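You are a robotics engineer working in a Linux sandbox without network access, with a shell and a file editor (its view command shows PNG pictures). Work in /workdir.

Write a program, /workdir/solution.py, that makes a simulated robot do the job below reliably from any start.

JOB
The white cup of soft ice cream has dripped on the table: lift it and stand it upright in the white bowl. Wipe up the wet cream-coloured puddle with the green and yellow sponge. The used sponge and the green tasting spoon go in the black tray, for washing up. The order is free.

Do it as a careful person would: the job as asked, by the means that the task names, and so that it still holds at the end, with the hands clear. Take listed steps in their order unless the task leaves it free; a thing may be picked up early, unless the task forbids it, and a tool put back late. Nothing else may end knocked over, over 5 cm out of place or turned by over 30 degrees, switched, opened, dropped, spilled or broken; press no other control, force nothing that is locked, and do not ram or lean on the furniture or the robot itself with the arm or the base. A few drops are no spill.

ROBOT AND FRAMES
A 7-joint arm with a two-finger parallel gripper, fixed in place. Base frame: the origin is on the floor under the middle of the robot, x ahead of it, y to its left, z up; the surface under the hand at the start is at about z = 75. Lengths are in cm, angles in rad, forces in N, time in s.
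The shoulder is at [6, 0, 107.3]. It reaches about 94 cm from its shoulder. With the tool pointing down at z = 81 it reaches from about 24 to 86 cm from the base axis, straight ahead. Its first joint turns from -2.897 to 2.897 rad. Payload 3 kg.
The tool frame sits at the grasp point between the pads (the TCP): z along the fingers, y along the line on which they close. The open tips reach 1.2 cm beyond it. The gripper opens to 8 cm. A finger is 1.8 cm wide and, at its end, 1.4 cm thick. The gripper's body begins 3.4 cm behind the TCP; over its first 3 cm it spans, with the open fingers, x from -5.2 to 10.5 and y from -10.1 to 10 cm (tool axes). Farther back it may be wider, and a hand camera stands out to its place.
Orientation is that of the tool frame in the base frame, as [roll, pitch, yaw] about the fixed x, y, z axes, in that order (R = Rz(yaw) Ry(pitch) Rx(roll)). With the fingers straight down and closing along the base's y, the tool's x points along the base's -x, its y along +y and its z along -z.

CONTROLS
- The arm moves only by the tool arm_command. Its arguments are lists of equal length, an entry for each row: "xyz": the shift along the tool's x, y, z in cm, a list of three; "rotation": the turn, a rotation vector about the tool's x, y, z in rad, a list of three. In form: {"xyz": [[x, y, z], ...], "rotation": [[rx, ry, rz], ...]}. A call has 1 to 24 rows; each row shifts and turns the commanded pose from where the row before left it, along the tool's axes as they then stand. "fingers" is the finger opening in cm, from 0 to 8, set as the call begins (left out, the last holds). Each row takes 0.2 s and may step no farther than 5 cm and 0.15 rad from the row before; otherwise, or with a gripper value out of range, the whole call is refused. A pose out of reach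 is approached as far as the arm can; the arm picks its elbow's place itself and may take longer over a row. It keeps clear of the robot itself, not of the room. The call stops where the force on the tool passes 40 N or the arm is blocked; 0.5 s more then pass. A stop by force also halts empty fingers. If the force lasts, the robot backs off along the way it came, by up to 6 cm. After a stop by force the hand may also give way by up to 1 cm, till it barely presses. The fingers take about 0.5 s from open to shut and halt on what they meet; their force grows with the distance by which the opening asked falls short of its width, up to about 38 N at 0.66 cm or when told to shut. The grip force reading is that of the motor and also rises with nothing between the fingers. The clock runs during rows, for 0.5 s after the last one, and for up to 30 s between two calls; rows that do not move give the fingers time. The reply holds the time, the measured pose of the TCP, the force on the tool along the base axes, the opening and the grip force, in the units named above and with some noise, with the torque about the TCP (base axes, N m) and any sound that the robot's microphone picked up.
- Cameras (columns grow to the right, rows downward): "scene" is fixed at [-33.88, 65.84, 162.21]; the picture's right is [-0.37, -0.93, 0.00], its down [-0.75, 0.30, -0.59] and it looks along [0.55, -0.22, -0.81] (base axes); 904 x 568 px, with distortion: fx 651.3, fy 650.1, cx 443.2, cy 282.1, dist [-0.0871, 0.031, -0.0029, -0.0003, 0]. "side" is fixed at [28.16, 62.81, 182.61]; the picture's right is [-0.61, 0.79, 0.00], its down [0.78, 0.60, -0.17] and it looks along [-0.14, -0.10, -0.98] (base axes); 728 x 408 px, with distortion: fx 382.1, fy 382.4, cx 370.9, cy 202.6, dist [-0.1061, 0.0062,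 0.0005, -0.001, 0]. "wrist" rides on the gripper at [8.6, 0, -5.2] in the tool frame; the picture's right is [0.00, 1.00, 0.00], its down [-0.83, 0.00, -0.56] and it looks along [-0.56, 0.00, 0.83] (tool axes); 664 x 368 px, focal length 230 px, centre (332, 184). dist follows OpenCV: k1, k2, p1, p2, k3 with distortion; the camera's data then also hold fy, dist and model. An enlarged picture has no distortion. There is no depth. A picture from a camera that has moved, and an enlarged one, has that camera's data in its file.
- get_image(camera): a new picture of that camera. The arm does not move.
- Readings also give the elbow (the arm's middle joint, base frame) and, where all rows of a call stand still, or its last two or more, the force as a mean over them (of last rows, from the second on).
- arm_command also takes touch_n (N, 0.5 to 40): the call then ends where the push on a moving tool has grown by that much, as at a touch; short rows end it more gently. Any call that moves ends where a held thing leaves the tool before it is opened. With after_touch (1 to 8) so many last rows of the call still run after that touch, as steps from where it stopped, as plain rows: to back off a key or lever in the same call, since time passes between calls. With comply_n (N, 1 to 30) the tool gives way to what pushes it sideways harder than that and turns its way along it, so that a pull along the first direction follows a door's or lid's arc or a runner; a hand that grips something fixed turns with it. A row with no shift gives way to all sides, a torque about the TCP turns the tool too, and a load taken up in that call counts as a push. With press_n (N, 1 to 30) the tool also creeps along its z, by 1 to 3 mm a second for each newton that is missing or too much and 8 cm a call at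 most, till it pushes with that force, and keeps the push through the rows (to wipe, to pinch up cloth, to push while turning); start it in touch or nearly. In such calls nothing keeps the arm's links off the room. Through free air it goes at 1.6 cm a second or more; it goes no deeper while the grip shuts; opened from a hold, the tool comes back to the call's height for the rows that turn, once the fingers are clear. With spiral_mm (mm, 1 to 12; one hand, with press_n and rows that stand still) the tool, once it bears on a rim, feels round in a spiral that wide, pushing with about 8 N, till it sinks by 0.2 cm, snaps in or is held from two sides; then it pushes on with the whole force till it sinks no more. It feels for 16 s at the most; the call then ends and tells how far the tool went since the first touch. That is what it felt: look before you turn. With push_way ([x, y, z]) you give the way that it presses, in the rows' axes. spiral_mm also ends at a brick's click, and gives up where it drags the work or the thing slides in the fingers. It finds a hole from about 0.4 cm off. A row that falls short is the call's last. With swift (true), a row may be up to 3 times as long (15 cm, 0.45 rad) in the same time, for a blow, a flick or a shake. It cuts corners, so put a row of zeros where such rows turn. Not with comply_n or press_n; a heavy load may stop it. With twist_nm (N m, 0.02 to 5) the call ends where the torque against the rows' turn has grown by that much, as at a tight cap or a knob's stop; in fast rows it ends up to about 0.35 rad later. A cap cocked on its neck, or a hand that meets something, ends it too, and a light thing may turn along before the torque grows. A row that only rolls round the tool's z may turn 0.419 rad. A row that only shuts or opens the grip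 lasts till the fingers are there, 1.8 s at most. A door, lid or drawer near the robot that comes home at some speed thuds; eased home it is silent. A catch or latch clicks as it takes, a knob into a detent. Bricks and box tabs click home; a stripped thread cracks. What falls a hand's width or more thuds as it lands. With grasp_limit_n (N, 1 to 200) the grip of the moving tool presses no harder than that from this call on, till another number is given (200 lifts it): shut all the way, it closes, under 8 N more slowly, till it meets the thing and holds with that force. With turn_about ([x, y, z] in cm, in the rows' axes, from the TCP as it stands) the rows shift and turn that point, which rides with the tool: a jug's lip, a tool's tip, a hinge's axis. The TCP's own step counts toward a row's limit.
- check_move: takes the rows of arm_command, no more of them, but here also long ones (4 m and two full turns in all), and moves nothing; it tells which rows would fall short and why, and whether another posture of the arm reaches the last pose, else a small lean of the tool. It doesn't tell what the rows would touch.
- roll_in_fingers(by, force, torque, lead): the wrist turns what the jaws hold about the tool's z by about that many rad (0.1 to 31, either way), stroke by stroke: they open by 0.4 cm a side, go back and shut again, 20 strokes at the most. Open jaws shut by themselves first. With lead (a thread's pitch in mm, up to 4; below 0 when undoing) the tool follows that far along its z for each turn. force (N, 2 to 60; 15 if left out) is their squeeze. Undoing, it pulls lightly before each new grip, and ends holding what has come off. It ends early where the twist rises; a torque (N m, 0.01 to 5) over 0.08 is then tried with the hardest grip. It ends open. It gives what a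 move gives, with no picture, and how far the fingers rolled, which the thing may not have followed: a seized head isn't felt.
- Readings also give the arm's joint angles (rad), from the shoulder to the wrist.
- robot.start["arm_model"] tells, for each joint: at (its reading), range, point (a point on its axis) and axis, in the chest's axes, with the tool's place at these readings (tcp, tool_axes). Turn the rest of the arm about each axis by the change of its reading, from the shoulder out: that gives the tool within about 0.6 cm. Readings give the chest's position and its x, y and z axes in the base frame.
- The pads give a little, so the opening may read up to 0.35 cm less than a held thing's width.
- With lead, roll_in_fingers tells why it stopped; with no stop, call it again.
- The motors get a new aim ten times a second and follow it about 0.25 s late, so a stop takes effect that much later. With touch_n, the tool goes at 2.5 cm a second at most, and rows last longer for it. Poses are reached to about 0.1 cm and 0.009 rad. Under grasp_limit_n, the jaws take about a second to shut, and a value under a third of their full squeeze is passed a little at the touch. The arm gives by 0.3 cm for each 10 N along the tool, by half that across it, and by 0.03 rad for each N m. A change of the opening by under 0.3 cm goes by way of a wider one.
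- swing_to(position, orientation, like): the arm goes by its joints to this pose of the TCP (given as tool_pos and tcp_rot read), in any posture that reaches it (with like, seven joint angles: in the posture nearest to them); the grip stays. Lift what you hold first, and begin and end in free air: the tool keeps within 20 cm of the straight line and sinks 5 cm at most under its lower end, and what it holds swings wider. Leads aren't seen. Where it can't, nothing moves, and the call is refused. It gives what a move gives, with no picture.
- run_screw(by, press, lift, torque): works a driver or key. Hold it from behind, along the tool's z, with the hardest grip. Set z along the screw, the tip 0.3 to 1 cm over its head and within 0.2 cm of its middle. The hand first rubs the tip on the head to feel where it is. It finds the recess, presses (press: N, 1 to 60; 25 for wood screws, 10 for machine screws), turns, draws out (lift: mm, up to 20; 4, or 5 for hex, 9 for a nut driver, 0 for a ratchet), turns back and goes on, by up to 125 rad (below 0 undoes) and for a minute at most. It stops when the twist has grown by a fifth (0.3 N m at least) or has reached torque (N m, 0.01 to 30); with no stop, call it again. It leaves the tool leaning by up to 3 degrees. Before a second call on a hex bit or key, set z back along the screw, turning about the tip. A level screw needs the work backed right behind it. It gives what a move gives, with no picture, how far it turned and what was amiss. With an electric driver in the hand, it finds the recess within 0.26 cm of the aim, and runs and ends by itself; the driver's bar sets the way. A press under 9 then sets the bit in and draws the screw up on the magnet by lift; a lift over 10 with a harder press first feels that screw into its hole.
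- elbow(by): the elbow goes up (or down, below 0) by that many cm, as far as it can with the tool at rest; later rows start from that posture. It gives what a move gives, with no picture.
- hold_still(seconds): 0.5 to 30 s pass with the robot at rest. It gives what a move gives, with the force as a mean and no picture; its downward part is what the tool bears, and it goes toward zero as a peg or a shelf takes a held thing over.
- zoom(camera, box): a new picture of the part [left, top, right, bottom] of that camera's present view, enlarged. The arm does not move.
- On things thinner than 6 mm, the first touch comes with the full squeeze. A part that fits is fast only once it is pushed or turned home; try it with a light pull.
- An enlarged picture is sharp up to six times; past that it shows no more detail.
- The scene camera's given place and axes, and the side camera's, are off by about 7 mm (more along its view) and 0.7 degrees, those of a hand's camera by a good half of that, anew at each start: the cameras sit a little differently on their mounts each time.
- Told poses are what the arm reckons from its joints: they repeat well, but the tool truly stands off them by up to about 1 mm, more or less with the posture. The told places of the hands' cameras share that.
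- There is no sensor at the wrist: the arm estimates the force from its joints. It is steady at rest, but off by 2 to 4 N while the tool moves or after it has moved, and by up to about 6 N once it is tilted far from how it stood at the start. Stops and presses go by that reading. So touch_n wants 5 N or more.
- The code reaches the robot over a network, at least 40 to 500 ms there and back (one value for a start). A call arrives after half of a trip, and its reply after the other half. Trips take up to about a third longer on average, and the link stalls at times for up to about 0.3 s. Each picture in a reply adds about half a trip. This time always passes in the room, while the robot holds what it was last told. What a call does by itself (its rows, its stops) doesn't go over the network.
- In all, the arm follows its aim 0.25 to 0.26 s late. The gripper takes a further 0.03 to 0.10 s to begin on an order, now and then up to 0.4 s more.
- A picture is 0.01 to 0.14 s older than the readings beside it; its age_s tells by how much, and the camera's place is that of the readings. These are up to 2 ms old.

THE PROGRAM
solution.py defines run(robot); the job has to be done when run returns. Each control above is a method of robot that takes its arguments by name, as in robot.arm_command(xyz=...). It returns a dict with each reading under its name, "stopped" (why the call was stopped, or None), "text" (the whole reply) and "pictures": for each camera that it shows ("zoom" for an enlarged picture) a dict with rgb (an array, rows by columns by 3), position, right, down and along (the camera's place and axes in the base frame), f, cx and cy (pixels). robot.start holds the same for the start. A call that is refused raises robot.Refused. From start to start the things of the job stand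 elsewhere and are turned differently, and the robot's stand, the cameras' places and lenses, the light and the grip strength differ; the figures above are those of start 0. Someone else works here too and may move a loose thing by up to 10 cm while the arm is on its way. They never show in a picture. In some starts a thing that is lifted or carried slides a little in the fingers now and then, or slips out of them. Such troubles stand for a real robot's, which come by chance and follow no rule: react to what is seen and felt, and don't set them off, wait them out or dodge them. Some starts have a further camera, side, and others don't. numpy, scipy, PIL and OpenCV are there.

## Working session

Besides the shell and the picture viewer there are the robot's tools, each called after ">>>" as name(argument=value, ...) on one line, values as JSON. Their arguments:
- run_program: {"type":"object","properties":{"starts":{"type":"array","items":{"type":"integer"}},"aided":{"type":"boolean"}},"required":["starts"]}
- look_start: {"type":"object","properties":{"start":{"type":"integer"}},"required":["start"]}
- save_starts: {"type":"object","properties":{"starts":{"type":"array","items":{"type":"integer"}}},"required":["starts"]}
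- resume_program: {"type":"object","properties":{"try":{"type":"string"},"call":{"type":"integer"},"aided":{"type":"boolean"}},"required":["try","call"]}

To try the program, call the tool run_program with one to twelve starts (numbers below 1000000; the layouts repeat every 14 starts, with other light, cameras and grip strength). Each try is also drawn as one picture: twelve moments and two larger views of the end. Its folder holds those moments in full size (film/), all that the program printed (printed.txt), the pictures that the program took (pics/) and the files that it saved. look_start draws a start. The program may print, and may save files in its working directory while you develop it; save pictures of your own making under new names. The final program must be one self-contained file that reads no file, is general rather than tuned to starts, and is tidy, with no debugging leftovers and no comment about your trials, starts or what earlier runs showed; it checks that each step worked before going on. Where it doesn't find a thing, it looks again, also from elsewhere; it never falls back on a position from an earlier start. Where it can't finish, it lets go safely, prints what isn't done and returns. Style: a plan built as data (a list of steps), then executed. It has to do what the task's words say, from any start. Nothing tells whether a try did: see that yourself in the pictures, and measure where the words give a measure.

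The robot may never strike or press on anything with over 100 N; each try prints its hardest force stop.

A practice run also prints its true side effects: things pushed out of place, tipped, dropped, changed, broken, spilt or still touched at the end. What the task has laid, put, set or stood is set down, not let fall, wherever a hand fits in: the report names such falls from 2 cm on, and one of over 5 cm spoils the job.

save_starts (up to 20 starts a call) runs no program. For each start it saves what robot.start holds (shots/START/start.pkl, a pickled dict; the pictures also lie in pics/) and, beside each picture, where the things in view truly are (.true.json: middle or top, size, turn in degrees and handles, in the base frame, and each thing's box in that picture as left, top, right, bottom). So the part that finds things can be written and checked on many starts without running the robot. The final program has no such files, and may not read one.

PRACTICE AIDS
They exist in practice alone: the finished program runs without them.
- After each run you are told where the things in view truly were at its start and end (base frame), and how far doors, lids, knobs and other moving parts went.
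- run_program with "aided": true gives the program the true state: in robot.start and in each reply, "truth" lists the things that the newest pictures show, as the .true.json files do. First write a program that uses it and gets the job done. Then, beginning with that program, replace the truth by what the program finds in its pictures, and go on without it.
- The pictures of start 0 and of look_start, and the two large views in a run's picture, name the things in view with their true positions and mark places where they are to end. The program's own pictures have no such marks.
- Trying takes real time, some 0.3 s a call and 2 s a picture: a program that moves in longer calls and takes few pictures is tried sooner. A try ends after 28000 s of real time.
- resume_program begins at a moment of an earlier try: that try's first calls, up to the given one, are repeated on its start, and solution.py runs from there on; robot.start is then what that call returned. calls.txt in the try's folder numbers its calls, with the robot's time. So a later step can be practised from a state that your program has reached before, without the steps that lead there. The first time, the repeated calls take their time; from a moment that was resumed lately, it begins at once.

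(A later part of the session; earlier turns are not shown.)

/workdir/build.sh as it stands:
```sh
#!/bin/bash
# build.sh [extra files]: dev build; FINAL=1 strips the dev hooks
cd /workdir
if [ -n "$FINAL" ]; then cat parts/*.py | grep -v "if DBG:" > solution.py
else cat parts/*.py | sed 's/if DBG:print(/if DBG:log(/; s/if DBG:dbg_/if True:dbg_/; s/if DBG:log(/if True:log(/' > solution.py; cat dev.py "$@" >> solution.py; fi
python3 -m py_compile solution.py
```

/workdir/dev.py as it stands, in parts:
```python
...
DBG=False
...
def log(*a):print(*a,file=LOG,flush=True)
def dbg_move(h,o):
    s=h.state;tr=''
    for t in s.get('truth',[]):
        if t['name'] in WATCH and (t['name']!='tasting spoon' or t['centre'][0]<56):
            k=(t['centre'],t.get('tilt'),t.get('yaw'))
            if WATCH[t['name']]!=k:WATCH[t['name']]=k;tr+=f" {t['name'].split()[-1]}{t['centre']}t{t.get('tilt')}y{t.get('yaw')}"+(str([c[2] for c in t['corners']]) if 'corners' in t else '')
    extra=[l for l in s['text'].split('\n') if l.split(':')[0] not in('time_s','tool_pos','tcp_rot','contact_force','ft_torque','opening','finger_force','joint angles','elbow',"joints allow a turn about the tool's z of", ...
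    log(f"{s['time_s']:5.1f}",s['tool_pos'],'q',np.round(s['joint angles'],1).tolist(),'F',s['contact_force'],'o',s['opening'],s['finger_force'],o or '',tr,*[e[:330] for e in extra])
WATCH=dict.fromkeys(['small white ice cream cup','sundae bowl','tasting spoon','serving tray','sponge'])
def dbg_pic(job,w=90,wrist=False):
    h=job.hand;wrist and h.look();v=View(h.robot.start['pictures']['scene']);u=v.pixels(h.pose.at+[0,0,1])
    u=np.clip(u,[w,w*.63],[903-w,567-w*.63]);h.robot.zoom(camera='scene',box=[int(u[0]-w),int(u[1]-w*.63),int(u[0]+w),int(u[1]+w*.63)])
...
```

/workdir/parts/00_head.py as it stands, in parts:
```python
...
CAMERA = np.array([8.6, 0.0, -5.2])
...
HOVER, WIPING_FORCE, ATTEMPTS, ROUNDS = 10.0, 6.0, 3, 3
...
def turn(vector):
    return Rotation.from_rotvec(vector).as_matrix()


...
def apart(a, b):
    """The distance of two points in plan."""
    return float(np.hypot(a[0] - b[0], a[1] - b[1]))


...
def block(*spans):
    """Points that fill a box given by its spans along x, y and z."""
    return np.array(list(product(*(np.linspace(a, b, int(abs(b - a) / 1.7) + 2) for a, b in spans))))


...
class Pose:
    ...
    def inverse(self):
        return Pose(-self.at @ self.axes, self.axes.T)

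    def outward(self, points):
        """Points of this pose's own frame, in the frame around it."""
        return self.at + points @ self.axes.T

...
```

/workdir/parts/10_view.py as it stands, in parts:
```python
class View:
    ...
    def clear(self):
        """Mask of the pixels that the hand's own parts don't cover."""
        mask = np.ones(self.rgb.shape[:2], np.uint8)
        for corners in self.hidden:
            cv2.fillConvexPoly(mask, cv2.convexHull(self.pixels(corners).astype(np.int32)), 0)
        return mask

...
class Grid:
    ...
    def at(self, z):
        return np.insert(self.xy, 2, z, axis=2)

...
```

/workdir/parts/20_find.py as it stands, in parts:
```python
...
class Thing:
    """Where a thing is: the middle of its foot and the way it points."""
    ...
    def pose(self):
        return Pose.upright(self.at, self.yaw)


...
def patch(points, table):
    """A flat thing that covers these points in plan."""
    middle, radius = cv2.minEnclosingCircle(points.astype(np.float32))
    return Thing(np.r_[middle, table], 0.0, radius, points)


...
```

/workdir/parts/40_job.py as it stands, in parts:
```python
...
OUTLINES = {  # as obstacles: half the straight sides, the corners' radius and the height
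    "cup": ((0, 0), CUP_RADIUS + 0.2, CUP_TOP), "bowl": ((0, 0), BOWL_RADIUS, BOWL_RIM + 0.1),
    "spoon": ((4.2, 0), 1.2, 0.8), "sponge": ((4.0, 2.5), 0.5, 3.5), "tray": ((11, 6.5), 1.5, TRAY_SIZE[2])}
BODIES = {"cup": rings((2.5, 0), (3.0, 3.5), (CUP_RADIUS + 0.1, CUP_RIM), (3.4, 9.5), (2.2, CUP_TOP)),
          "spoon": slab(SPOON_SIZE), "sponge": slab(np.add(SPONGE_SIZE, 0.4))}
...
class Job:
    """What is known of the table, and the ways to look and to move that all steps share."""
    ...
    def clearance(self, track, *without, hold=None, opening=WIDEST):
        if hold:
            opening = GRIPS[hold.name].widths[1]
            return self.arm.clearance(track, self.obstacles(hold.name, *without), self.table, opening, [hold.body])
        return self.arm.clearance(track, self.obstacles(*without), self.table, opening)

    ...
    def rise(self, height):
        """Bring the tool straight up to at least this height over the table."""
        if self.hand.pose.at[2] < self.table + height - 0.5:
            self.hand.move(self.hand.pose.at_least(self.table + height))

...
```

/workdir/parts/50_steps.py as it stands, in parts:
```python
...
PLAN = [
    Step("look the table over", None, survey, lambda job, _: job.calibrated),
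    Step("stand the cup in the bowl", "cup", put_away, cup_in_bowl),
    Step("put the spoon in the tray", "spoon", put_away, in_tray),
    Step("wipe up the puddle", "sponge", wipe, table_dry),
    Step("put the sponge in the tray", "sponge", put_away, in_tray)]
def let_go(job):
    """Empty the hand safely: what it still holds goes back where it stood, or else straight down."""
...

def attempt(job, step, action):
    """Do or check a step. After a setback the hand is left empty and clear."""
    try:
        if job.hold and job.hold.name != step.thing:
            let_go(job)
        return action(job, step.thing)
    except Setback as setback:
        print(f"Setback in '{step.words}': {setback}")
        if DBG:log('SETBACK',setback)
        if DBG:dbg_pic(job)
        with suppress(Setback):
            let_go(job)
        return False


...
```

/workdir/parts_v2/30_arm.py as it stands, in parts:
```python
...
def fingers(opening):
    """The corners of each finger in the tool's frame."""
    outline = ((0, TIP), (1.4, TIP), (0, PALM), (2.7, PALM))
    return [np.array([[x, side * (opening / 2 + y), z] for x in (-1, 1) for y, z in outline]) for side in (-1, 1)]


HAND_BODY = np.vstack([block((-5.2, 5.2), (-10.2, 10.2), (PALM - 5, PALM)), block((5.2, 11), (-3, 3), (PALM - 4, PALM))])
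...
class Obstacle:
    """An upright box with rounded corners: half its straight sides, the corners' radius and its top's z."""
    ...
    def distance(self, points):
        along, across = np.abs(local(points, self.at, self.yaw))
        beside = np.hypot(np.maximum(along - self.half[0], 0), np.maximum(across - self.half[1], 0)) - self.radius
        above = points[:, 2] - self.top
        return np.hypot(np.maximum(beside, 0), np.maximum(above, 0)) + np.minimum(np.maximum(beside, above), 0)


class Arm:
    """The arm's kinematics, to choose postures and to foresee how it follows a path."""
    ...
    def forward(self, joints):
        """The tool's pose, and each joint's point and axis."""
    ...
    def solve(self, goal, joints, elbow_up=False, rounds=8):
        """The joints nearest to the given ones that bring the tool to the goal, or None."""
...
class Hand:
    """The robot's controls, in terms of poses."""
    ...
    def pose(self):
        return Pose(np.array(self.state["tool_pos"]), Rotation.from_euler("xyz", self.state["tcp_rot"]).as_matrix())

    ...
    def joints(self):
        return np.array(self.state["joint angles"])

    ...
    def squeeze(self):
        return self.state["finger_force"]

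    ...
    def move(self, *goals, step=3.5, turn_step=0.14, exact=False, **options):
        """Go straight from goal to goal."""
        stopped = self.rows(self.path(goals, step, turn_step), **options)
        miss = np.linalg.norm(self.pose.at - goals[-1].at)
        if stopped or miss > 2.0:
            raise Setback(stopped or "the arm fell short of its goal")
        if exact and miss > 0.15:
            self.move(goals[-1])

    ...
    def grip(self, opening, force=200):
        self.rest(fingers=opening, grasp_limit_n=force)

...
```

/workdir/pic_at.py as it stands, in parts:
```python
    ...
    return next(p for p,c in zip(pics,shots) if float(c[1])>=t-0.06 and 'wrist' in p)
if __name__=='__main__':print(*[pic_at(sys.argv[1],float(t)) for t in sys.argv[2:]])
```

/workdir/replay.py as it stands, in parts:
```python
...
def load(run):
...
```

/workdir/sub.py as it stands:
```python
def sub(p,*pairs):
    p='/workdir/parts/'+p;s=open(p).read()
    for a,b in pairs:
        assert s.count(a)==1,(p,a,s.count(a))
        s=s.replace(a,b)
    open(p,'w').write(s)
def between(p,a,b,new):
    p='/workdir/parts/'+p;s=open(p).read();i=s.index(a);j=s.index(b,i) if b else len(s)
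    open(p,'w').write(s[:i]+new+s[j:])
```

```bash
cd /workdir && cat > e1.py <<'EOF'
from sub import *
between('50_steps.py','def attempt(job, step, action):',None,'''def attempt(job, step, only_check=False):
    """Do a step and see whether it holds. After a setback the hand is left empty and clear."""
    try:
        if job.hold and job.hold.name != step.thing:
            let_go(job)
        if not only_check:
            step.do(job, step.thing)
        return step.holds(job, step.thing)
    except Setback as setback:
        print(f"Setback in '{step.words}': {setback}")
        if DBG:log('SETBACK',setback)
        if DBG:dbg_pic(job)
        with suppress(Setback):
            let_go(job)
        return False


def run(robot):
    """Work through the plan, and go over it again until a whole round finds nothing left to do."""
    job, holds = Job(robot), {}
    for _ in range(ROUNDS):
        settled = True
        for step in PLAN:
            if DBG:log('=====',step.words,holds.get(step))
            if not (step in holds and attempt(job, step, only_check=True)):
                settled = False
                holds[step] = any(attempt(job, step) for _ in range(ATTEMPTS))
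            else:
                holds[step] = True
        if settled:
            break
    with suppress(Setback):
        if job.hold:
            let_go(job)
        job.rise(25)
    undone = [step.words for step in PLAN if not holds[step]]
    print("Not done: " + "; ".join(undone) if undone else "The job is done.")
''')
sub('50_steps.py',('''            if not (step in holds and attempt(job, step, only_check=True)):
                settled = False
                holds[step] = any(attempt(job, step) for _ in range(ATTEMPTS))
            else:
                holds[step] = True
''','''            holds[step] = step in holds and attempt(job, step, only_check=True)
            if not holds[step]:
                settled = False
                holds[step] = any(attempt(job, step) for _ in range(ATTEMPTS))
'''))
EOF
python3 e1.py && ./build.sh; python3 - <<'EOF'
import json,glob,re
for s in range(14):
    T={}
    for f in sorted(glob.glob(f'/workdir/shots/{s}/pics/*.true.json')):
        j=json.load(open(f));j=j if isinstance(j,list) else j.get('things',j)
        for t in j:
            c=t.get('centre') or t.get('middle') or t.get('top')
            if c and c[2]<86 and c[2]>74:T[(t['name'],round(c[0]),round(c[1]))]=1
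    print(s,' '.join(f"{n.replace(' ','_')}({x},{y})" for n,x,y in T if 'lead' not in n))
EOF
for r in runs/01[123]_*; do echo -n "$r "; grep -h 'FOUND puddle 5\|OTHERS' $r/log.txt | sed 's/array//g' | tr -d '\n' | cut -c1-200; echo; done
```

```text
0 small_white_ice_cream_cup(28,47) sundae_bowl(31,80) tasting_spoon(46,52) serving_tray(10,34) sponge(4,76)
1 small_white_ice_cream_cup(40,50) sundae_bowl(38,83) tasting_spoon(47,50) serving_tray(19,49) sponge(4,75)
2 small_white_ice_cream_cup(30,46) sundae_bowl(45,81) tasting_spoon(42,33) serving_tray(13,54) sponge(21,75)
3 small_white_ice_cream_cup(48,45) sundae_bowl(48,61) tasting_spoon(26,38) serving_tray(7,41) sponge(17,80)
4 small_white_ice_cream_cup(34,49) sundae_bowl(32,82) tasting_spoon(44,52) serving_tray(9,53) sponge(10,76)
5 small_white_ice_cream_cup(43,62) sundae_bowl(37,83) tasting_spoon(48,50) serving_tray(7,53) sponge(10,76)
6 small_white_ice_cream_cup(47,62) sundae_bowl(38,83) tasting_spoon(48,50) serving_tray(16,50) sponge(6,80)
7 small_white_ice_cream_cup(48,58) sundae_bowl(31,77) tasting_spoon(46,46) serving_tray(10,40) sponge(6,76)
8 small_white_ice_cream_cup(42,64) sundae_bowl(37,75) tasting_spoon(45,48) serving_tray(19,39) sponge(21,79)
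9 small_white_ice_cream_cup(43,64) sundae_bowl(23,78) tasting_spoon(43,48) serving_tray(12,35) sponge(6,82)
10 small_white_ice_cream_cup(29,47) sundae_bowl(47,60) tasting_spoon(29,37) serving_tray(12,52) sponge(6,76)
11 small_white_ice_cream_cup(31,47) sundae_bowl(34,80) tasting_spoon(44,52) serving_tray(7,55) sponge(5,78)
12 small_white_ice_cream_cup(44,49) sundae_bowl(49,65) tasting_spoon(30,51) serving_tray(7,48) sponge(13,78)
13 small_white_ice_cream_cup(21,56) sundae_bowl(51,72) tasting_spoon(45,37) serving_tray(13,42) sponge(14,69)
runs/011_start1 FOUND puddle 5 (([29.84, 64.15, 75.  ]), 0, 4.41) 

runs/011_start2 FOUND puddle 5 (([34.57, 64.56, 75.  ]), 0, 4.54) 

runs/011_start3 FOUND puddle 5 (([29.69, 64.2 , 74.99]), 0, 4.43) 

runs/012_start10 FOUND puddle 5 (([29.77, 64.54, 74.99]), 0, 4.6) OTHERS [([9.82, 8.52]), ([ 2.62, 10.92]), ([ 9.22, 14.82]), ([15.22, 11.82]), ([54.22, 85.02])]

runs/012_start11 FOUND puddle 5 (([24.9 , 64.42, 74.55]), 0, 4.48) OTHERS [([ 9.18, 17.02]), ([49.98, 85.72]), ([67.08, 72.52])]

runs/012_start12 FOUND puddle 5 (([29.8, 64.4, 75. ]), 0, 4.38) OTHERS [([12.21, 12.73]), ([ 3.51, 12.73]), ([55.11, 85.93]), ([ 8.01, 17.53]), ([61.41, 87.43])]

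runs/012_start13 FOUND puddle 5 (([34.69, 64.57, 75.  ]), 0, 4.48) OTHERS [([11.62, 11.32]), ([ 2.62, 11.32]), ([59.92, 86.02]), ([ 7.12, 15.82]), ([55.42, 81.52]), ([13.72, 17.32])]

runs/012_start2 FOUND puddle 5 (([34.66, 64.5 , 74.99]), 0, 4.51) OTHERS [([ 8.19, 13.64]), ([14.49, 13.94]), ([ 1.89, 13.94]), ([59.19, 85.94])]

runs/012_start4 FOUND puddle 5 (([29.73, 64.35, 74.99]), 0, 4.3) OTHERS [([70.64, 71.62]), ([53.84, 84.52])]

runs/012_start5 FOUND puddle 5 (([29.88, 64.36, 75.  ]), 0, 4.44) OTHERS [([54.85, 85.38]), ([72.25, 72.18])]

runs/012_start6 FOUND puddle 5 (([35.05, 69.19, 74.98]), 0, 4.45) OTHERS [([60.51, 90.85]), ([56.31, 86.05])]

runs/012_start7 FOUND puddle 5 (([29.78, 64.33, 74.99]), 0, 4.39) OTHERS [([10.13, 14.19]), ([55.13, 85.89]), ([ 3.83, 14.49]), ([73.43, 72.99]), ([50.63, 81.39])]

runs/012_start9 FOUND puddle 5 (([29.95, 64.11, 74.99]), 0, 4.36) OTHERS [([ 9.19, 16.76]), ([54.49, 86.06]), ([71.29, 71.96])]

runs/013_start16 FOUND puddle 5 (([34.97, 64.51, 74.99]), 0, 4.57) OTHERS [([12.08, 12.78]), ([ 5.48, 12.78]), ([59.48, 85.68]), ([ 8.78, 18.18])]

runs/013_start17 FOUND puddle 5 (([29.98, 64.6 , 75.01]), 0, 4.64) OTHERS [([10.24,  8.4 ]), ([ 3.04, 10.8 ]), ([ 9.94, 14.7 ]), ([15.64, 11.7 ]), ([55.54, 87.  ])]

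runs/013_start18 FOUND puddle 5 (([29.61, 64.47, 75.  ]), 0, 4.35) OTHERS [([ 8.66, 17.5 ]), ([53.06, 85.6 ]), ([70.76, 71.5 ])]

runs/013_start19 FOUND puddle 5 (([29.67, 64.23, 75.  ]), 0, 4.36) OTHERS [([54.96, 85.9 ]), ([72.06, 72.7 ])]

runs/013_start20 FOUND puddle 5 (([34.78, 69.46, 74.98]), 0, 4.31) OTHERS [([59.75, 90.61]), ([55.55, 85.81]), ([65.75, 92.71])]

runs/013_start21 FOUND puddle 5 (([29.81, 64.11, 75.  ]), 0, 4.41) OTHERS [([10.75, 14.24]), ([ 4.45, 14.54]), ([54.55, 85.04]), ([64.45, 85.94])]

runs/013_start22 FOUND puddle 5 (([29.87, 64.51, 74.99]), 0, 4.44) OTHERS [([54.75, 85.96]), ([10.35, 15.76]), ([65.55, 85.96]), ([73.65, 72.76]), ([ 4.05, 16.06])]

runs/013_start23 FOUND puddle 5 (([29.77, 63.76, 74.99]), 0, 4.42) OTHERS []

runs/013_start24 FOUND puddle 5 (([29.9 , 64.75, 74.99]), 0, 4.37) OTHERS [([-0.52,  3.93]), ([6.08, 3.93]), ([12.08,  6.03]), ([10.88, 12.33]), ([3.08, 9.63]), ([55.28, 86.73]), ([65.48, 86.43]), ([73.58, 81.33]), ([

runs/013_start25 FOUND puddle 5 (([24.95, 64.36, 75.01]), 0, 4.44) OTHERS [([49.98, 85.51]), ([ 9.18, 16.51]), ([69.18, 73.21])]

runs/013_start26 FOUND puddle 5 (([29.79, 64.2 , 75.  ]), 0, 4.48) OTHERS [([11.53, 13.2 ]), ([ 4.93, 13.2 ]), ([54.43, 86.4 ]), ([ 8.23, 18.6 ])]

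runs/013_start28 FOUND puddle 5 (([30.01, 64.56, 75.  ]), 0, 4.58) OTHERS [([7.06, 8.61]), ([12.76, 11.31]), ([ 1.66, 11.91]), ([ 7.36, 14.91]), ([53.26, 86.61])]
```

```bash
cd /workdir && cat > mc.py <<'EOF'
"""kinematic dry run of the whole program on random layouts (perception replaced by truth): mc.py FIRST LAST"""
import sys,glob,pickle,time,types,io,contextlib,traceback
exec(''.join(open(f).read() for f in sorted(glob.glob('/workdir/parts/*.py'))));DBG=False
START=pickle.load(open('/workdir/shots/0/start.pkl','rb'))
def ob(n,t):h,r,top=OUTLINES[n];return Obstacle(t.at,t.yaw,h,r,t.at[2]+top)
def edge(n,t):
    h,r,_=OUTLINES[n];a=np.arange(0,6.28,.1);u=np.stack([np.cos(a),np.sin(a)],1)
    p=np.vstack([np.sign(u)*h+u*r,block((-h[0],h[0]),(-h[1]-r,h[1]+r),(0,0))[:,:2] if h[0] else u*0]);return t.pose.outward(np.c_[p,0*p[:,0]])
def layout(seed):
    g=np.random.default_rng(seed);off=np.r_[g.choice([-5,0,0,5]),g.choice([0,0,0,5]),0]
    R={'tray':(6,19,33,55),'bowl':(21,49,58,83),'cup':(16,49,43,66),'spoon':(24,49,32,54),'sponge':(1,22,68,82)}
    pud=np.array([30,64.4,75]);a=np.arange(0,6.28,.2);pp=np.vstack([pud+np.c_[np.cos(a)*r,np.sin(a)*r*.85,0*a] for r in(4.4,3,1)])
    others=[Thing(np.array([x,y,75.])+off,0.,4.05) for x,y in[(55,86),(65,86),(72,72.5),(74,81)]]
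    while True:
        T={}
        for n,(a0,a1,b0,b1) in R.items():
            for _ in range(200):
                t=Thing(np.array([g.uniform(a0,a1),g.uniform(b0,b1),75.]),g.uniform(-3.14,3.14),{'cup':3.55,'bowl':5.5}.get(n,0))
                if ob(n,t).distance(pp).min()>GAP and all(ob(k,o).distance(edge(n,t)).min()>GAP for k,o in T.items()):T[n]=t;break
        if len(T)==5:break
    for t in T.values():t.at=t.at+off
    T['puddle']=patch((pp+off)[:,:2],75.)
    return T,others
GAP=1.5
class Fake:
    Refused=type('R',(Exception,),{})
    def __init__(s,T):
        s.start=START;s.arm=Arm(START);s.q=np.array(START['joint angles']);s.T=T;s.o=8;s.held=None;s.wiped=False;s.low=(9,'')
    def st(s,stop=None):
        p=s.arm.forward(s.q)[0]
        if s.held:w=p@s.rel;s.T[s.held]=Thing(w.at,w.yaw,s.T[s.held].radius)
        return {'tool_pos':p.at,'tcp_rot':Rotation.from_matrix(p.axes).as_euler('xyz'),'joint angles':s.q,'opening':s.o,'finger_force':10 if s.held else 0,'stopped':stop}
    def floor(s,n,at):
        if n=='cup':return 75+.7*(apart(at,s.T['bowl'].at)<2)
        return 75+.4*(ob('tray',s.T['tray']).distance(np.r_[at[:2],75.5][None])[0]<0)
    def check(s,q,what):
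        p=s.arm.forward(q)[0];pts=p.outward(np.vstack([HAND_BODY,*fingers(s.o)]))
        for n,t in s.T.items():
            if n in OUTLINES and n!=s.held and n!='tray' and apart(t.at,p.at)>3:
                d=s.arm.clearance([q],[ob(n,t)],60,s.o,[s.rel.outward(BODIES[s.held])] if s.held and not(n=='bowl' and s.held=='cup') else [])
                if d<s.low[0]:s.low=(round(d,1),what,n,s.held)
    def swing_to(s,position,orientation,like):
        for q in np.linspace(s.q,like,15):s.check(q,'swing')
        s.q=np.array(like);return s.st()
    def arm_command(s,xyz,rotation,fingers=None,touch_n=None,press_n=None,**k):
        p=s.arm.forward(s.q)[0]
        if fingers is not None:
            if 'grasp_limit_n' in k and k['grasp_limit_n']<100:
                s.held=min(BODIES,key=lambda n:apart(s.T[n].at,p.at));s.o={'cup':6.6,'spoon':.9,'sponge':2.7}[s.held];s.rel=p.inverse@s.T[s.held].pose
            else:
                s.o=fingers
                if s.held:s.T[s.held].at[2]=s.floor(s.held,s.T[s.held].at)
                s.held=None
        if press_n:s.wiped=True
        for a,b in zip(xyz,rotation):
            p=p@Pose(np.array(a),turn(b));q=s.arm.solve(p,s.q,rounds=20)
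            if q is None:return s.st('fell short')
            s.q=q;s.check(q,'rows')
            if touch_n:
                w=p@s.rel if s.held else None
                if (w.at[2]<s.floor(s.held,w.at) if s.held else p.at[2]-1.2<75):return s.st('touch')
        return s.st()
def spot(self,name,views,near,reach):
    t=self.hand.robot.T[name]
    return Thing(t.at.copy(),t.yaw,t.radius,t.points) if apart(t.at,near)<reach else None
Job.spot=spot
Hand.look=lambda self,camera='wrist',hidden=():types.SimpleNamespace(place=self.pose.outward(CAMERA),picture=0,hidden=(),centre=0,on_level=lambda *a:[np.array([25,42,75.])])
def calibrate(*a):return np.zeros(6),75.,600
def View(*a):return None
def measure_cup_in_hand(job):pass
def find_film(v,p):return [] if ROB.wiped else p.points
def find_others(*a):return OTH
if __name__=='__main__':
  for seed in (range(int(sys.argv[1]),int(sys.argv[2])) if len(sys.argv)==3 else map(int,sys.argv[2:] if sys.argv[1]=='-' else sys.argv[1:])):
    T,OTH=layout(seed);d=' '.join(f"{n}({t.at[0]:.0f},{t.at[1]:.0f},{np.degrees(t.yaw):.0f})" for n,t in T.items());ROB=Fake(T);t0=time.time();out=io.StringIO()
    with contextlib.redirect_stdout(out):
        try:run(ROB)
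        except Exception:print('CRASH',traceback.format_exc()[-400:].replace('\n','|'))
    L=list(dict.fromkeys(out.getvalue().strip().split('\n')))
    print(seed,f'{time.time()-t0:.0f}s',ROB.low,'ok' if len(L)==1 and 'is done' in L[0] else (L,d),flush=True)
EOF
export OMP_NUM_THREADS=1 OPENBLAS_NUM_THREADS=1; timeout 300 python3 mc.py 0 6
```

```text
0 4s (np.float64(0.6), 'rows', 'cup', 'sponge') (["Setback in 'stand the cup in the bowl': no clear way for the cup", 'Not done: stand the cup in the bowl'], 'tray(15,34,-174) bowl(49,81,38) cup(45,56,157) spoon(49,32,129) sponge(7,78,-117) puddle(35,64,0)')
1 1s (np.float64(1.9), 'rows', 'cup', 'sponge') ok
2 1s (np.float64(2.0), 'rows', 'spoon', None) ok
3 1s (np.float64(1.3), 'rows', 'cup', 'sponge') ok
4 1s (np.float64(1.5), 'rows', 'bowl', None) ok
5 17s (np.float64(0.4), 'rows', 'cup', 'sponge') (["Setback in 'stand the cup in the bowl': no grasp of the cup will do", 'Not done: stand the cup in the bowl'], 'tray(17,49,-77) bowl(48,85,124) cup(29,59,64) spoon(46,38,64) sponge(19,76,142) puddle(30,69,0)')
```

```bash
cd /workdir && export OMP_NUM_THREADS=1 OPENBLAS_NUM_THREADS=1; sed -i 's/s.low=(round(d,1),/s.low=(round(float(d),1),/' mc.py; (timeout 500 python3 mc.py 0 120 > v/mc_a.txt & timeout 500 python3 mc.py 120 240 > v/mc_b.txt; wait); cat v/mc_a.txt v/mc_b.txt > v/mc.txt; wc -l v/mc.txt; grep -c ' ok$' v/mc.txt; grep -v ' ok$' v/mc.txt | sed "s/Setback in '[^']*': //g" | cut -c1-300; echo; grep ' ok$' v/mc.txt | grep '(-\|(0\.[0-4]'
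```

```text
240 v/mc.txt
194
0 4s (0.6, 'rows', 'cup', 'sponge') (["no clear way for the cup", 'Not done: stand the cup in the bowl'], 'tray(15,34,-174) bowl(49,81,38) cup(45,56,157) spoon(49,32,129) sponge(7,78,-117) puddle(35,64,0)')
5 17s (0.4, 'rows', 'cup', 'sponge') (["no grasp of the cup will do", 'Not done: stand the cup in the bowl'], 'tray(17,49,-77) bowl(48,85,124) cup(29,59,64) spoon(46,38,64) sponge(19,76,142) puddle(30,69,0)')
9 21s (1.4, 'rows', 'cup', 'spoon') (["no grasp of the cup will do", "no grasp of the sponge will do", "no grasp of the sponge will do", 'Not done: stand the cup in the bowl; wipe up the puddle; put the sponge in the tray'], 'tray(10,51,100) bowl(41,86,130) cup(46,49,-23) spoon(36,38,-178) sponge(18
13 8s (1.5, 'rows', 'sponge', 'spoon') (["no room to wipe", 'The job is done.'], 'tray(22,56,-86) bowl(28,87,41) cup(38,51,113) spoon(53,49,85) sponge(13,74,165) puddle(35,69,0)')
21 22s (2.4, 'rows', 'cup', 'sponge') (["no grasp of the cup will do", "no grasp of the spoon will do", 'Not done: stand the cup in the bowl; put the spoon in the tray'], 'tray(14,54,-148) bowl(39,88,-28) cup(31,48,-86) spoon(38,45,-107) sponge(5,82,-81) puddle(30,69,0)')
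31 14s (0.4, 'rows', 'bowl', 'cup') (["no room to wipe", 'Not done: wipe up the puddle'], 'tray(7,53,-10) bowl(40,64,-161) cup(25,55,-173) spoon(40,50,58) sponge(22,81,-129) puddle(30,69,0)')
32 16s (1.4, 'rows', 'cup', 'sponge') (["no clear way for the cup", "no room to wipe", 'Not done: stand the cup in the bowl; wipe up the puddle'], 'tray(18,41,-64) bowl(45,82,168) cup(31,55,36) spoon(52,41,18) sponge(15,70,-165) puddle(35,64,0)')
40 2s (2.7, 'rows', 'sponge', 'cup') (["no grasp of the sponge will do", "no grasp of the sponge will do", 'Not done: wipe up the puddle; put the sponge in the tray'], 'tray(15,53,-9) bowl(27,77,107) cup(33,55,-43) spoon(35,40,-81) sponge(14,72,-29) puddle(30,64,0)')
44 1s (3.5, 'swing', 'cup', None) (["no clear way for the arm", "no clear way for the arm", "no clear way for the arm", "no clear way for the arm", 'Not done: stand the cup in the bowl; put the spoon in the tray; wipe up the puddle; put the sponge in the tray'], 'tray(9,42,169) bowl(26,79,-121) cup(
51 2s (1.4, 'rows', 'bowl', None) (["no grasp of the spoon will do", 'Not done: put the spoon in the tray'], 'tray(10,44,-100) bowl(43,68,110) cup(40,58,-3) spoon(47,54,-125) sponge(17,79,177) puddle(30,69,0)')
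67 31s (1.0, 'rows', 'cup', 'sponge') (["no grasp of the cup will do", "no grasp of the spoon will do", "no room to wipe", 'Not done: stand the cup in the bowl; put the spoon in the tray'], 'tray(13,44,-73) bowl(50,82,79) cup(32,52,-98) spoon(37,46,-118) sponge(18,79,-143) puddle(35,64,0)')
72 3s (5.8, 'swing', 'cup', None) (["no grasp of the sponge will do", "no grasp of the sponge will do", 'Not done: wipe up the puddle; put the sponge in the tray'], 'tray(11,43,-139) bowl(51,72,66) cup(36,60,23) spoon(48,48,103) sponge(10,86,-138) puddle(35,69,0)')
74 11s (2.0, 'rows', 'spoon', None) (["no grasp of the cup will do", 'Not done: stand the cup in the bowl'], 'tray(8,53,61) bowl(37,87,100) cup(43,66,-173) spoon(24,43,-52) sponge(4,79,13) puddle(25,69,0)')
75 1s (2.0, 'rows', 'spoon', None) (["no clear way for the arm", 'The job is done.'], 'tray(8,48,66) bowl(47,77,154) cup(47,63,-175) spoon(34,50,-172) sponge(4,82,178) puddle(30,64,0)')
76 17s (1.9, 'rows', 'spoon', None) (["no room to wipe", 'Not done: wipe up the puddle'], 'tray(19,53,79) bowl(48,69,-54) cup(39,54,12) spoon(49,46,-151) sponge(15,77,-136) puddle(30,69,0)')
79 3s (1.2, 'rows', 'sponge', 'cup') (["no grasp of the sponge will do", "no grasp of the sponge will do", 'Not done: wipe up the puddle; put the sponge in the tray'], 'tray(2,58,-167) bowl(17,87,-159) cup(40,67,-81) spoon(43,54,-164) sponge(6,87,89) puddle(25,69,0)')
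88 1s (3.6, 'swing', 'cup', None) (["no clear way for the arm", "no clear way for the arm", "no clear way for the arm", "no clear way for the arm", 'Not done: stand the cup in the bowl; put the spoon in the tray; wipe up the puddle; put the sponge in the tray'], 'tray(15,48,68) bowl(27,79,-81) cup(4
102 6s (0.8, 'rows', 'bowl', 'sponge') (["no room to wipe", 'The job is done.'], 'tray(14,51,-73) bowl(40,70,141) cup(46,47,32) spoon(42,52,-127) sponge(12,75,14) puddle(30,64,0)')
111 1s (0.4, 'rows', 'bowl', 'cup') (["fell short", 'The job is done.'], 'tray(8,44,57) bowl(42,61,107) cup(48,49,-109) spoon(32,48,-151) sponge(10,74,158) puddle(30,64,0)')
119 15s (1.0, 'rows', 'cup', 'sponge') (["no grasp of the spoon will do", "no room to wipe", 'Not done: put the spoon in the tray; wipe up the puddle'], 'tray(16,56,-128) bowl(42,64,23) cup(38,49,179) spoon(48,56,-132) sponge(6,82,40) puddle(30,69,0)')
135 2s (1.2, 'rows', 'sponge', 'cup') (["no grasp of the sponge will do", "no grasp of the sponge will do", 'Not done: wipe up the puddle; put the sponge in the tray'], 'tray(10,53,175) bowl(35,80,32) cup(34,47,-140) spoon(46,37,-56) sponge(22,77,-87) puddle(30,64,0)')
137 21s (1.1, 'rows', 'cup', 'sponge') (["no grasp of the cup will do", 'Not done: stand the cup in the bowl'], 'tray(10,47,45) bowl(44,83,104) cup(33,52,-11) spoon(41,43,180) sponge(13,84,143) puddle(30,69,0)')
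148 2s (1.2, 'rows', 'sponge', 'cup') (["no grasp of the sponge will do", "no grasp of the sponge will do", 'Not done: wipe up the puddle; put the sponge in the tray'], 'tray(8,49,61) bowl(27,82,129) cup(43,46,171) spoon(27,39,-154) sponge(16,75,-82) puddle(25,64,0)')
155 2s (1.2, 'rows', 'sponge', 'cup') (["no grasp of the sponge will do", "no grasp of the sponge will do", 'Not done: wipe up the puddle; put the sponge in the tray'], 'tray(12,41,52) bowl(23,76,-104) cup(40,51,-63) spoon(35,35,160) sponge(11,76,117) puddle(25,64,0)')
158 16s (2.0, 'rows', 'spoon', None) (["no grasp of the cup will do", 'Not done: stand the cup in the bowl'], 'tray(16,51,34) bowl(42,88,-55) cup(49,51,129) spoon(37,39,3) sponge(2,84,-153) puddle(30,69,0)')
159 3s (3.7, 'rows', 'spoon', 'cup') (["no grasp of the sponge will do", "no grasp of the sponge will do", 'Not done: wipe up the puddle; put the sponge in the tray'], 'tray(18,46,-76) bowl(54,73,180) cup(51,52,-58) spoon(40,47,23) sponge(21,86,75) puddle(35,69,0)')
163 24s (2.1, 'rows', 'cup', 'spoon') (["no grasp of the cup will do", "no grasp of the sponge will do", "no grasp of the sponge will do", 'Not done: stand the cup in the bowl; wipe up the puddle; put the sponge in the tray'], 'tray(6,50,107) bowl(40,86,-24) cup(27,50,70) spoon(48,41,145) sponge(21,
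168 1s (2.0, 'rows', 'spoon', None) (["no clear way for the arm", 'The job is done.'], 'tray(7,51,110) bowl(45,78,-166) cup(17,65,179) spoon(47,33,118) sponge(16,75,92) puddle(30,64,0)')
173 1s (1.2, 'rows', 'sponge', 'cup') (["no clear way for the arm", 'The job is done.'], 'tray(18,39,-3) bowl(32,80,161) cup(52,64,139) spoon(44,33,1) sponge(21,73,59) puddle(35,64,0)')
174 17s (1.6, 'rows', 'cup', None) (["no grasp of the cup will do", 'Not done: stand the cup in the bowl'], 'tray(17,58,-32) bowl(46,84,66) cup(49,49,166) spoon(33,45,-59) sponge(20,83,-57) puddle(30,69,0)')
176 1s (3.6, 'swing', 'cup', None) (["no clear way for the arm", "no clear way for the arm", "no clear way for the arm", "no clear way for the arm", 'Not done: stand the cup in the bowl; put the spoon in the tray; wipe up the puddle; put the sponge in the tray'], 'tray(3,58,133) bowl(39,72,115) cup(
178 2s (1.3, 'rows', 'bowl', 'sponge') (["no grasp of the spoon will do", 'Not done: put the spoon in the tray'], 'tray(7,38,94) bowl(42,66,-92) cup(19,62,114) spoon(44,55,-44) sponge(11,75,-98) puddle(30,69,0)')
185 2s (2.1, 'rows', 'sponge', 'cup') (["no grasp of the sponge will do", "no grasp of the sponge will do", 'Not done: wipe up the puddle; put the sponge in the tray'], 'tray(13,41,-42) bowl(30,76,-95) cup(39,56,51) spoon(36,48,-65) sponge(17,79,-93) puddle(30,64,0)')
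188 2s (0.4, 'rows', 'bowl', 'cup') (["fell short", 'The job is done.'], 'tray(15,51,40) bowl(41,69,66) cup(49,58,-33) spoon(30,32,-84) sponge(16,73,-24) puddle(30,64,0)')
194 18s (7.7, 'swing', 'cup', None) (["no grasp of the cup will do", "no grasp of the spoon will do", "no grasp of the sponge will do", "no grasp of the sponge will do", 'Not done: stand the cup in the bowl; put the spoon in the tray; wipe up the puddle; put the sponge in the tray'], 'tray(22,44,-7)
196 13s (1.0, 'rows', 'cup', 'sponge') (["no grasp of the cup will do", 'Not done: stand the cup in the bowl'], 'tray(11,54,153) bowl(47,84,38) cup(38,63,-55) spoon(32,44,-21) sponge(1,82,117) puddle(30,69,0)')
197 3s (0.3, 'rows', 'cup', 'sponge') (["no room to wipe", "no grasp of the sponge will do", "no grasp of the sponge will do", 'Not done: wipe up the puddle; put the sponge in the tray'], 'tray(21,56,26) bowl(35,85,174) cup(49,50,-167) spoon(49,40,35) sponge(17,81,155) puddle(35,69,0)')
198 17s (2.1, 'rows', 'cup', 'sponge') (["no grasp of the cup will do", "no grasp of the spoon will do", 'Not done: stand the cup in the bowl; put the spoon in the tray'], 'tray(17,40,25) bowl(43,86,-15) cup(37,55,52) spoon(43,49,-111) sponge(9,74,-177) puddle(30,69,0)')
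203 2s (1.8, 'rows', 'sponge', 'cup') (["no grasp of the sponge will do", "no grasp of the sponge will do", 'Not done: wipe up the puddle; put the sponge in the tray'], 'tray(10,40,-97) bowl(30,85,43) cup(44,53,165) spoon(36,38,79) sponge(15,83,-111) puddle(30,69,0)')
208 13s (2.0, 'rows', 'spoon', None) (["no grasp of the cup will do", 'Not done: stand the cup in the bowl'], 'tray(20,43,17) bowl(52,83,126) cup(52,54,-126) spoon(35,58,85) sponge(23,76,-147) puddle(35,69,0)')
215 21s (2.4, 'rows', 'cup', 'sponge') (["no grasp of the cup will do", "no grasp of the spoon will do", 'Not done: stand the cup in the bowl; put the spoon in the tray'], 'tray(12,60,127) bowl(42,85,-60) cup(32,53,-101) spoon(45,58,104) sponge(20,83,-168) puddle(35,69,0)')
216 13s (2.1, 'rows', 'cup', 'sponge') (["no grasp of the cup will do", "no grasp of the spoon will do", 'Not done: stand the cup in the bowl; put the spoon in the tray'], 'tray(20,46,34) bowl(45,87,18) cup(52,57,-82) spoon(47,51,-74) sponge(14,74,79) puddle(35,69,0)')
218 2s (2.3, 'rows', 'sponge', 'cup') (["no grasp of the sponge will do", "no grasp of the sponge will do", 'Not done: wipe up the puddle; put the sponge in the tray'], 'tray(14,56,49) bowl(24,81,-27) cup(44,59,-48) spoon(27,44,-8) sponge(12,77,74) puddle(30,69,0)')
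228 2s (1.3, 'rows', 'bowl', 'sponge') (["no grasp of the spoon will do", 'Not done: put the spoon in the tray'], 'tray(12,44,-78) bowl(42,66,-36) cup(48,45,173) spoon(25,34,-100) sponge(16,77,71) puddle(30,64,0)')
229 19s (2.6, 'rows', 'cup', 'sponge') (["no grasp of the cup will do", "no grasp of the spoon will do", 'Not done: stand the cup in the bowl; put the spoon in the tray'], 'tray(18,38,-71) bowl(47,87,-175) cup(41,51,-60) spoon(48,56,112) sponge(2,86,68) puddle(30,69,0)')
231 2s (2.7, 'rows', 'sponge', 'cup') (["no grasp of the sponge will do", "no grasp of the sponge will do", 'Not done: wipe up the puddle; put the sponge in the tray'], 'tray(12,36,-33) bowl(20,81,-112) cup(40,62,48) spoon(33,51,154) sponge(8,75,-23) puddle(25,64,0)')

29 1s (0.4, 'rows', 'bowl', 'cup') ok
47 1s (0.4, 'rows', 'bowl', 'cup') ok
63 1s (0.4, 'rows', 'cup', 'sponge') ok
64 1s (0.4, 'rows', 'bowl', None) ok
100 1s (0.4, 'rows', 'bowl', 'cup') ok
103 1s (0.4, 'rows', 'bowl', 'cup') ok
113 1s (0.4, 'rows', 'cup', None) ok
132 1s (0.4, 'rows', 'bowl', 'cup') ok
141 1s (0.4, 'rows', 'bowl', 'cup') ok
147 1s (0.4, 'rows', 'bowl', 'cup') ok
175 1s (0.4, 'rows', 'bowl', None) ok
233 1s (0.4, 'rows', 'cup', None) ok
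238 2s (0.4, 'rows', 'bowl', 'cup') ok
```

```bash
cd /workdir && cat > real.py <<'EOF'
import json,glob
from mc import *
NM={'small white ice cream cup':'cup','sundae bowl':'bowl','tasting spoon':'spoon','sponge':'sponge','serving tray':'tray'}
PUD={0:(30,64.5),1:(30,64.3),2:(35,64.5),3:(30,64.4),4:(30,64.4),5:(30,64.3),6:(35,69.3),7:(30,64.3),8:(30,64.4),9:(30,64),10:(30,64.6),11:(25,64.4),12:(30,64.3),13:(35,64.5)}
def real(s):
    T={}
    for f in sorted(glob.glob(f'/workdir/shots/{s}/pics/*.true.json')):
        j=json.load(open(f));j=j if isinstance(j,list) else j.get('things',j)
        for t in j:
            n=NM.get(t['name'])
            if n and n not in T:
                y=np.radians(t.get('yaw') or 0)
                if n=='tray':y+=np.pi/2
                if n=='cup':y-=np.radians(168)
                if n=='sponge':
                    L=open(glob.glob(f'/workdir/runs/01[123]_start{s}/log.txt')[0] if s not in(0,8) else f'/workdir/runs/013_start{s+14+14*(s==0)}/log.txt').read()
                    y=np.radians(float(re.findall(r'FOUND sponge 5 \(array\([^)]*\), (-?\d+)',L)[0]))
                T[n]=Thing(np.r_[t['centre'][:2],75.],y,{'cup':3.55,'bowl':5.5}.get(n,0))
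    a=np.arange(0,6.28,.2);T['puddle']=patch(np.vstack([np.array(PUD[s])+np.c_[np.cos(a)*r,np.sin(a)*r*.9] for r in(4.4,3,1)]),75.)
    return T
import re
if __name__=='__main__':
  for s in range(14):
    T=real(s);g=[]
    for a,b in combinations(T,2):
        if b=='puddle':d=ob(a,T[a]).distance(np.c_[T[b].points,75+0*T[b].points[:,0]]).min()
        else:d=ob(a,T[a]).distance(edge(b,T[b])).min()
        if d<7:g.append(f'{a}-{b} {d:.1f}')
    print(s,'r',*[f"{n}:{apart(T[n].at,[6,0]):.0f}" for n in('cup','bowl','spoon','sponge','tray')],'|',', '.join(g))
EOF
python3 real.py
```

```text
0 r cup:52 bowl:84 spoon:66 sponge:76 tray:34 | bowl-puddle 6.1
1 r cup:60 bowl:89 spoon:65 sponge:75 tray:50 | cup-spoon 2.5, cup-tray 4.6, tray-puddle 3.2
2 r cup:52 bowl:90 spoon:49 sponge:77 tray:54 | cup-tray 6.6, tray-sponge 5.2
3 r cup:62 bowl:74 spoon:43 sponge:81 tray:41 | cup-bowl 6.5
4 r cup:56 bowl:86 spoon:64 sponge:77 tray:53 | cup-spoon 4.7, tray-puddle 5.6
5 r cup:72 bowl:88 spoon:65 sponge:76 tray:53 | cup-spoon 4.1, cup-puddle 5.1, tray-sponge 5.0
6 r cup:75 bowl:89 spoon:65 sponge:80 tray:51 | cup-spoon 4.1, cup-puddle 5.9, bowl-puddle 4.5
7 r cup:71 bowl:81 spoon:61 sponge:76 tray:40 | cup-spoon 3.7, bowl-puddle 3.2
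8 r cup:74 bowl:82 spoon:61 sponge:81 tray:41 | cup-bowl 2.7, cup-puddle 3.6, bowl-sponge 6.4, bowl-puddle 3.5
9 r cup:74 bowl:80 spoon:61 sponge:82 tray:36 | cup-puddle 4.6, bowl-sponge 6.2, bowl-puddle 6.4
10 r cup:52 bowl:72 spoon:43 sponge:77 tray:52 | cup-spoon 3.4, cup-tray 4.4, spoon-tray 3.3
11 r cup:54 bowl:85 spoon:64 sponge:78 tray:55 | tray-sponge 4.6, tray-puddle 3.6
12 r cup:62 bowl:78 spoon:57 sponge:79 tray:48 | cup-spoon 4.7
13 r cup:58 bowl:85 spoon:53 sponge:69 tray:43 | cup-tray 2.7, cup-sponge 5.1
```

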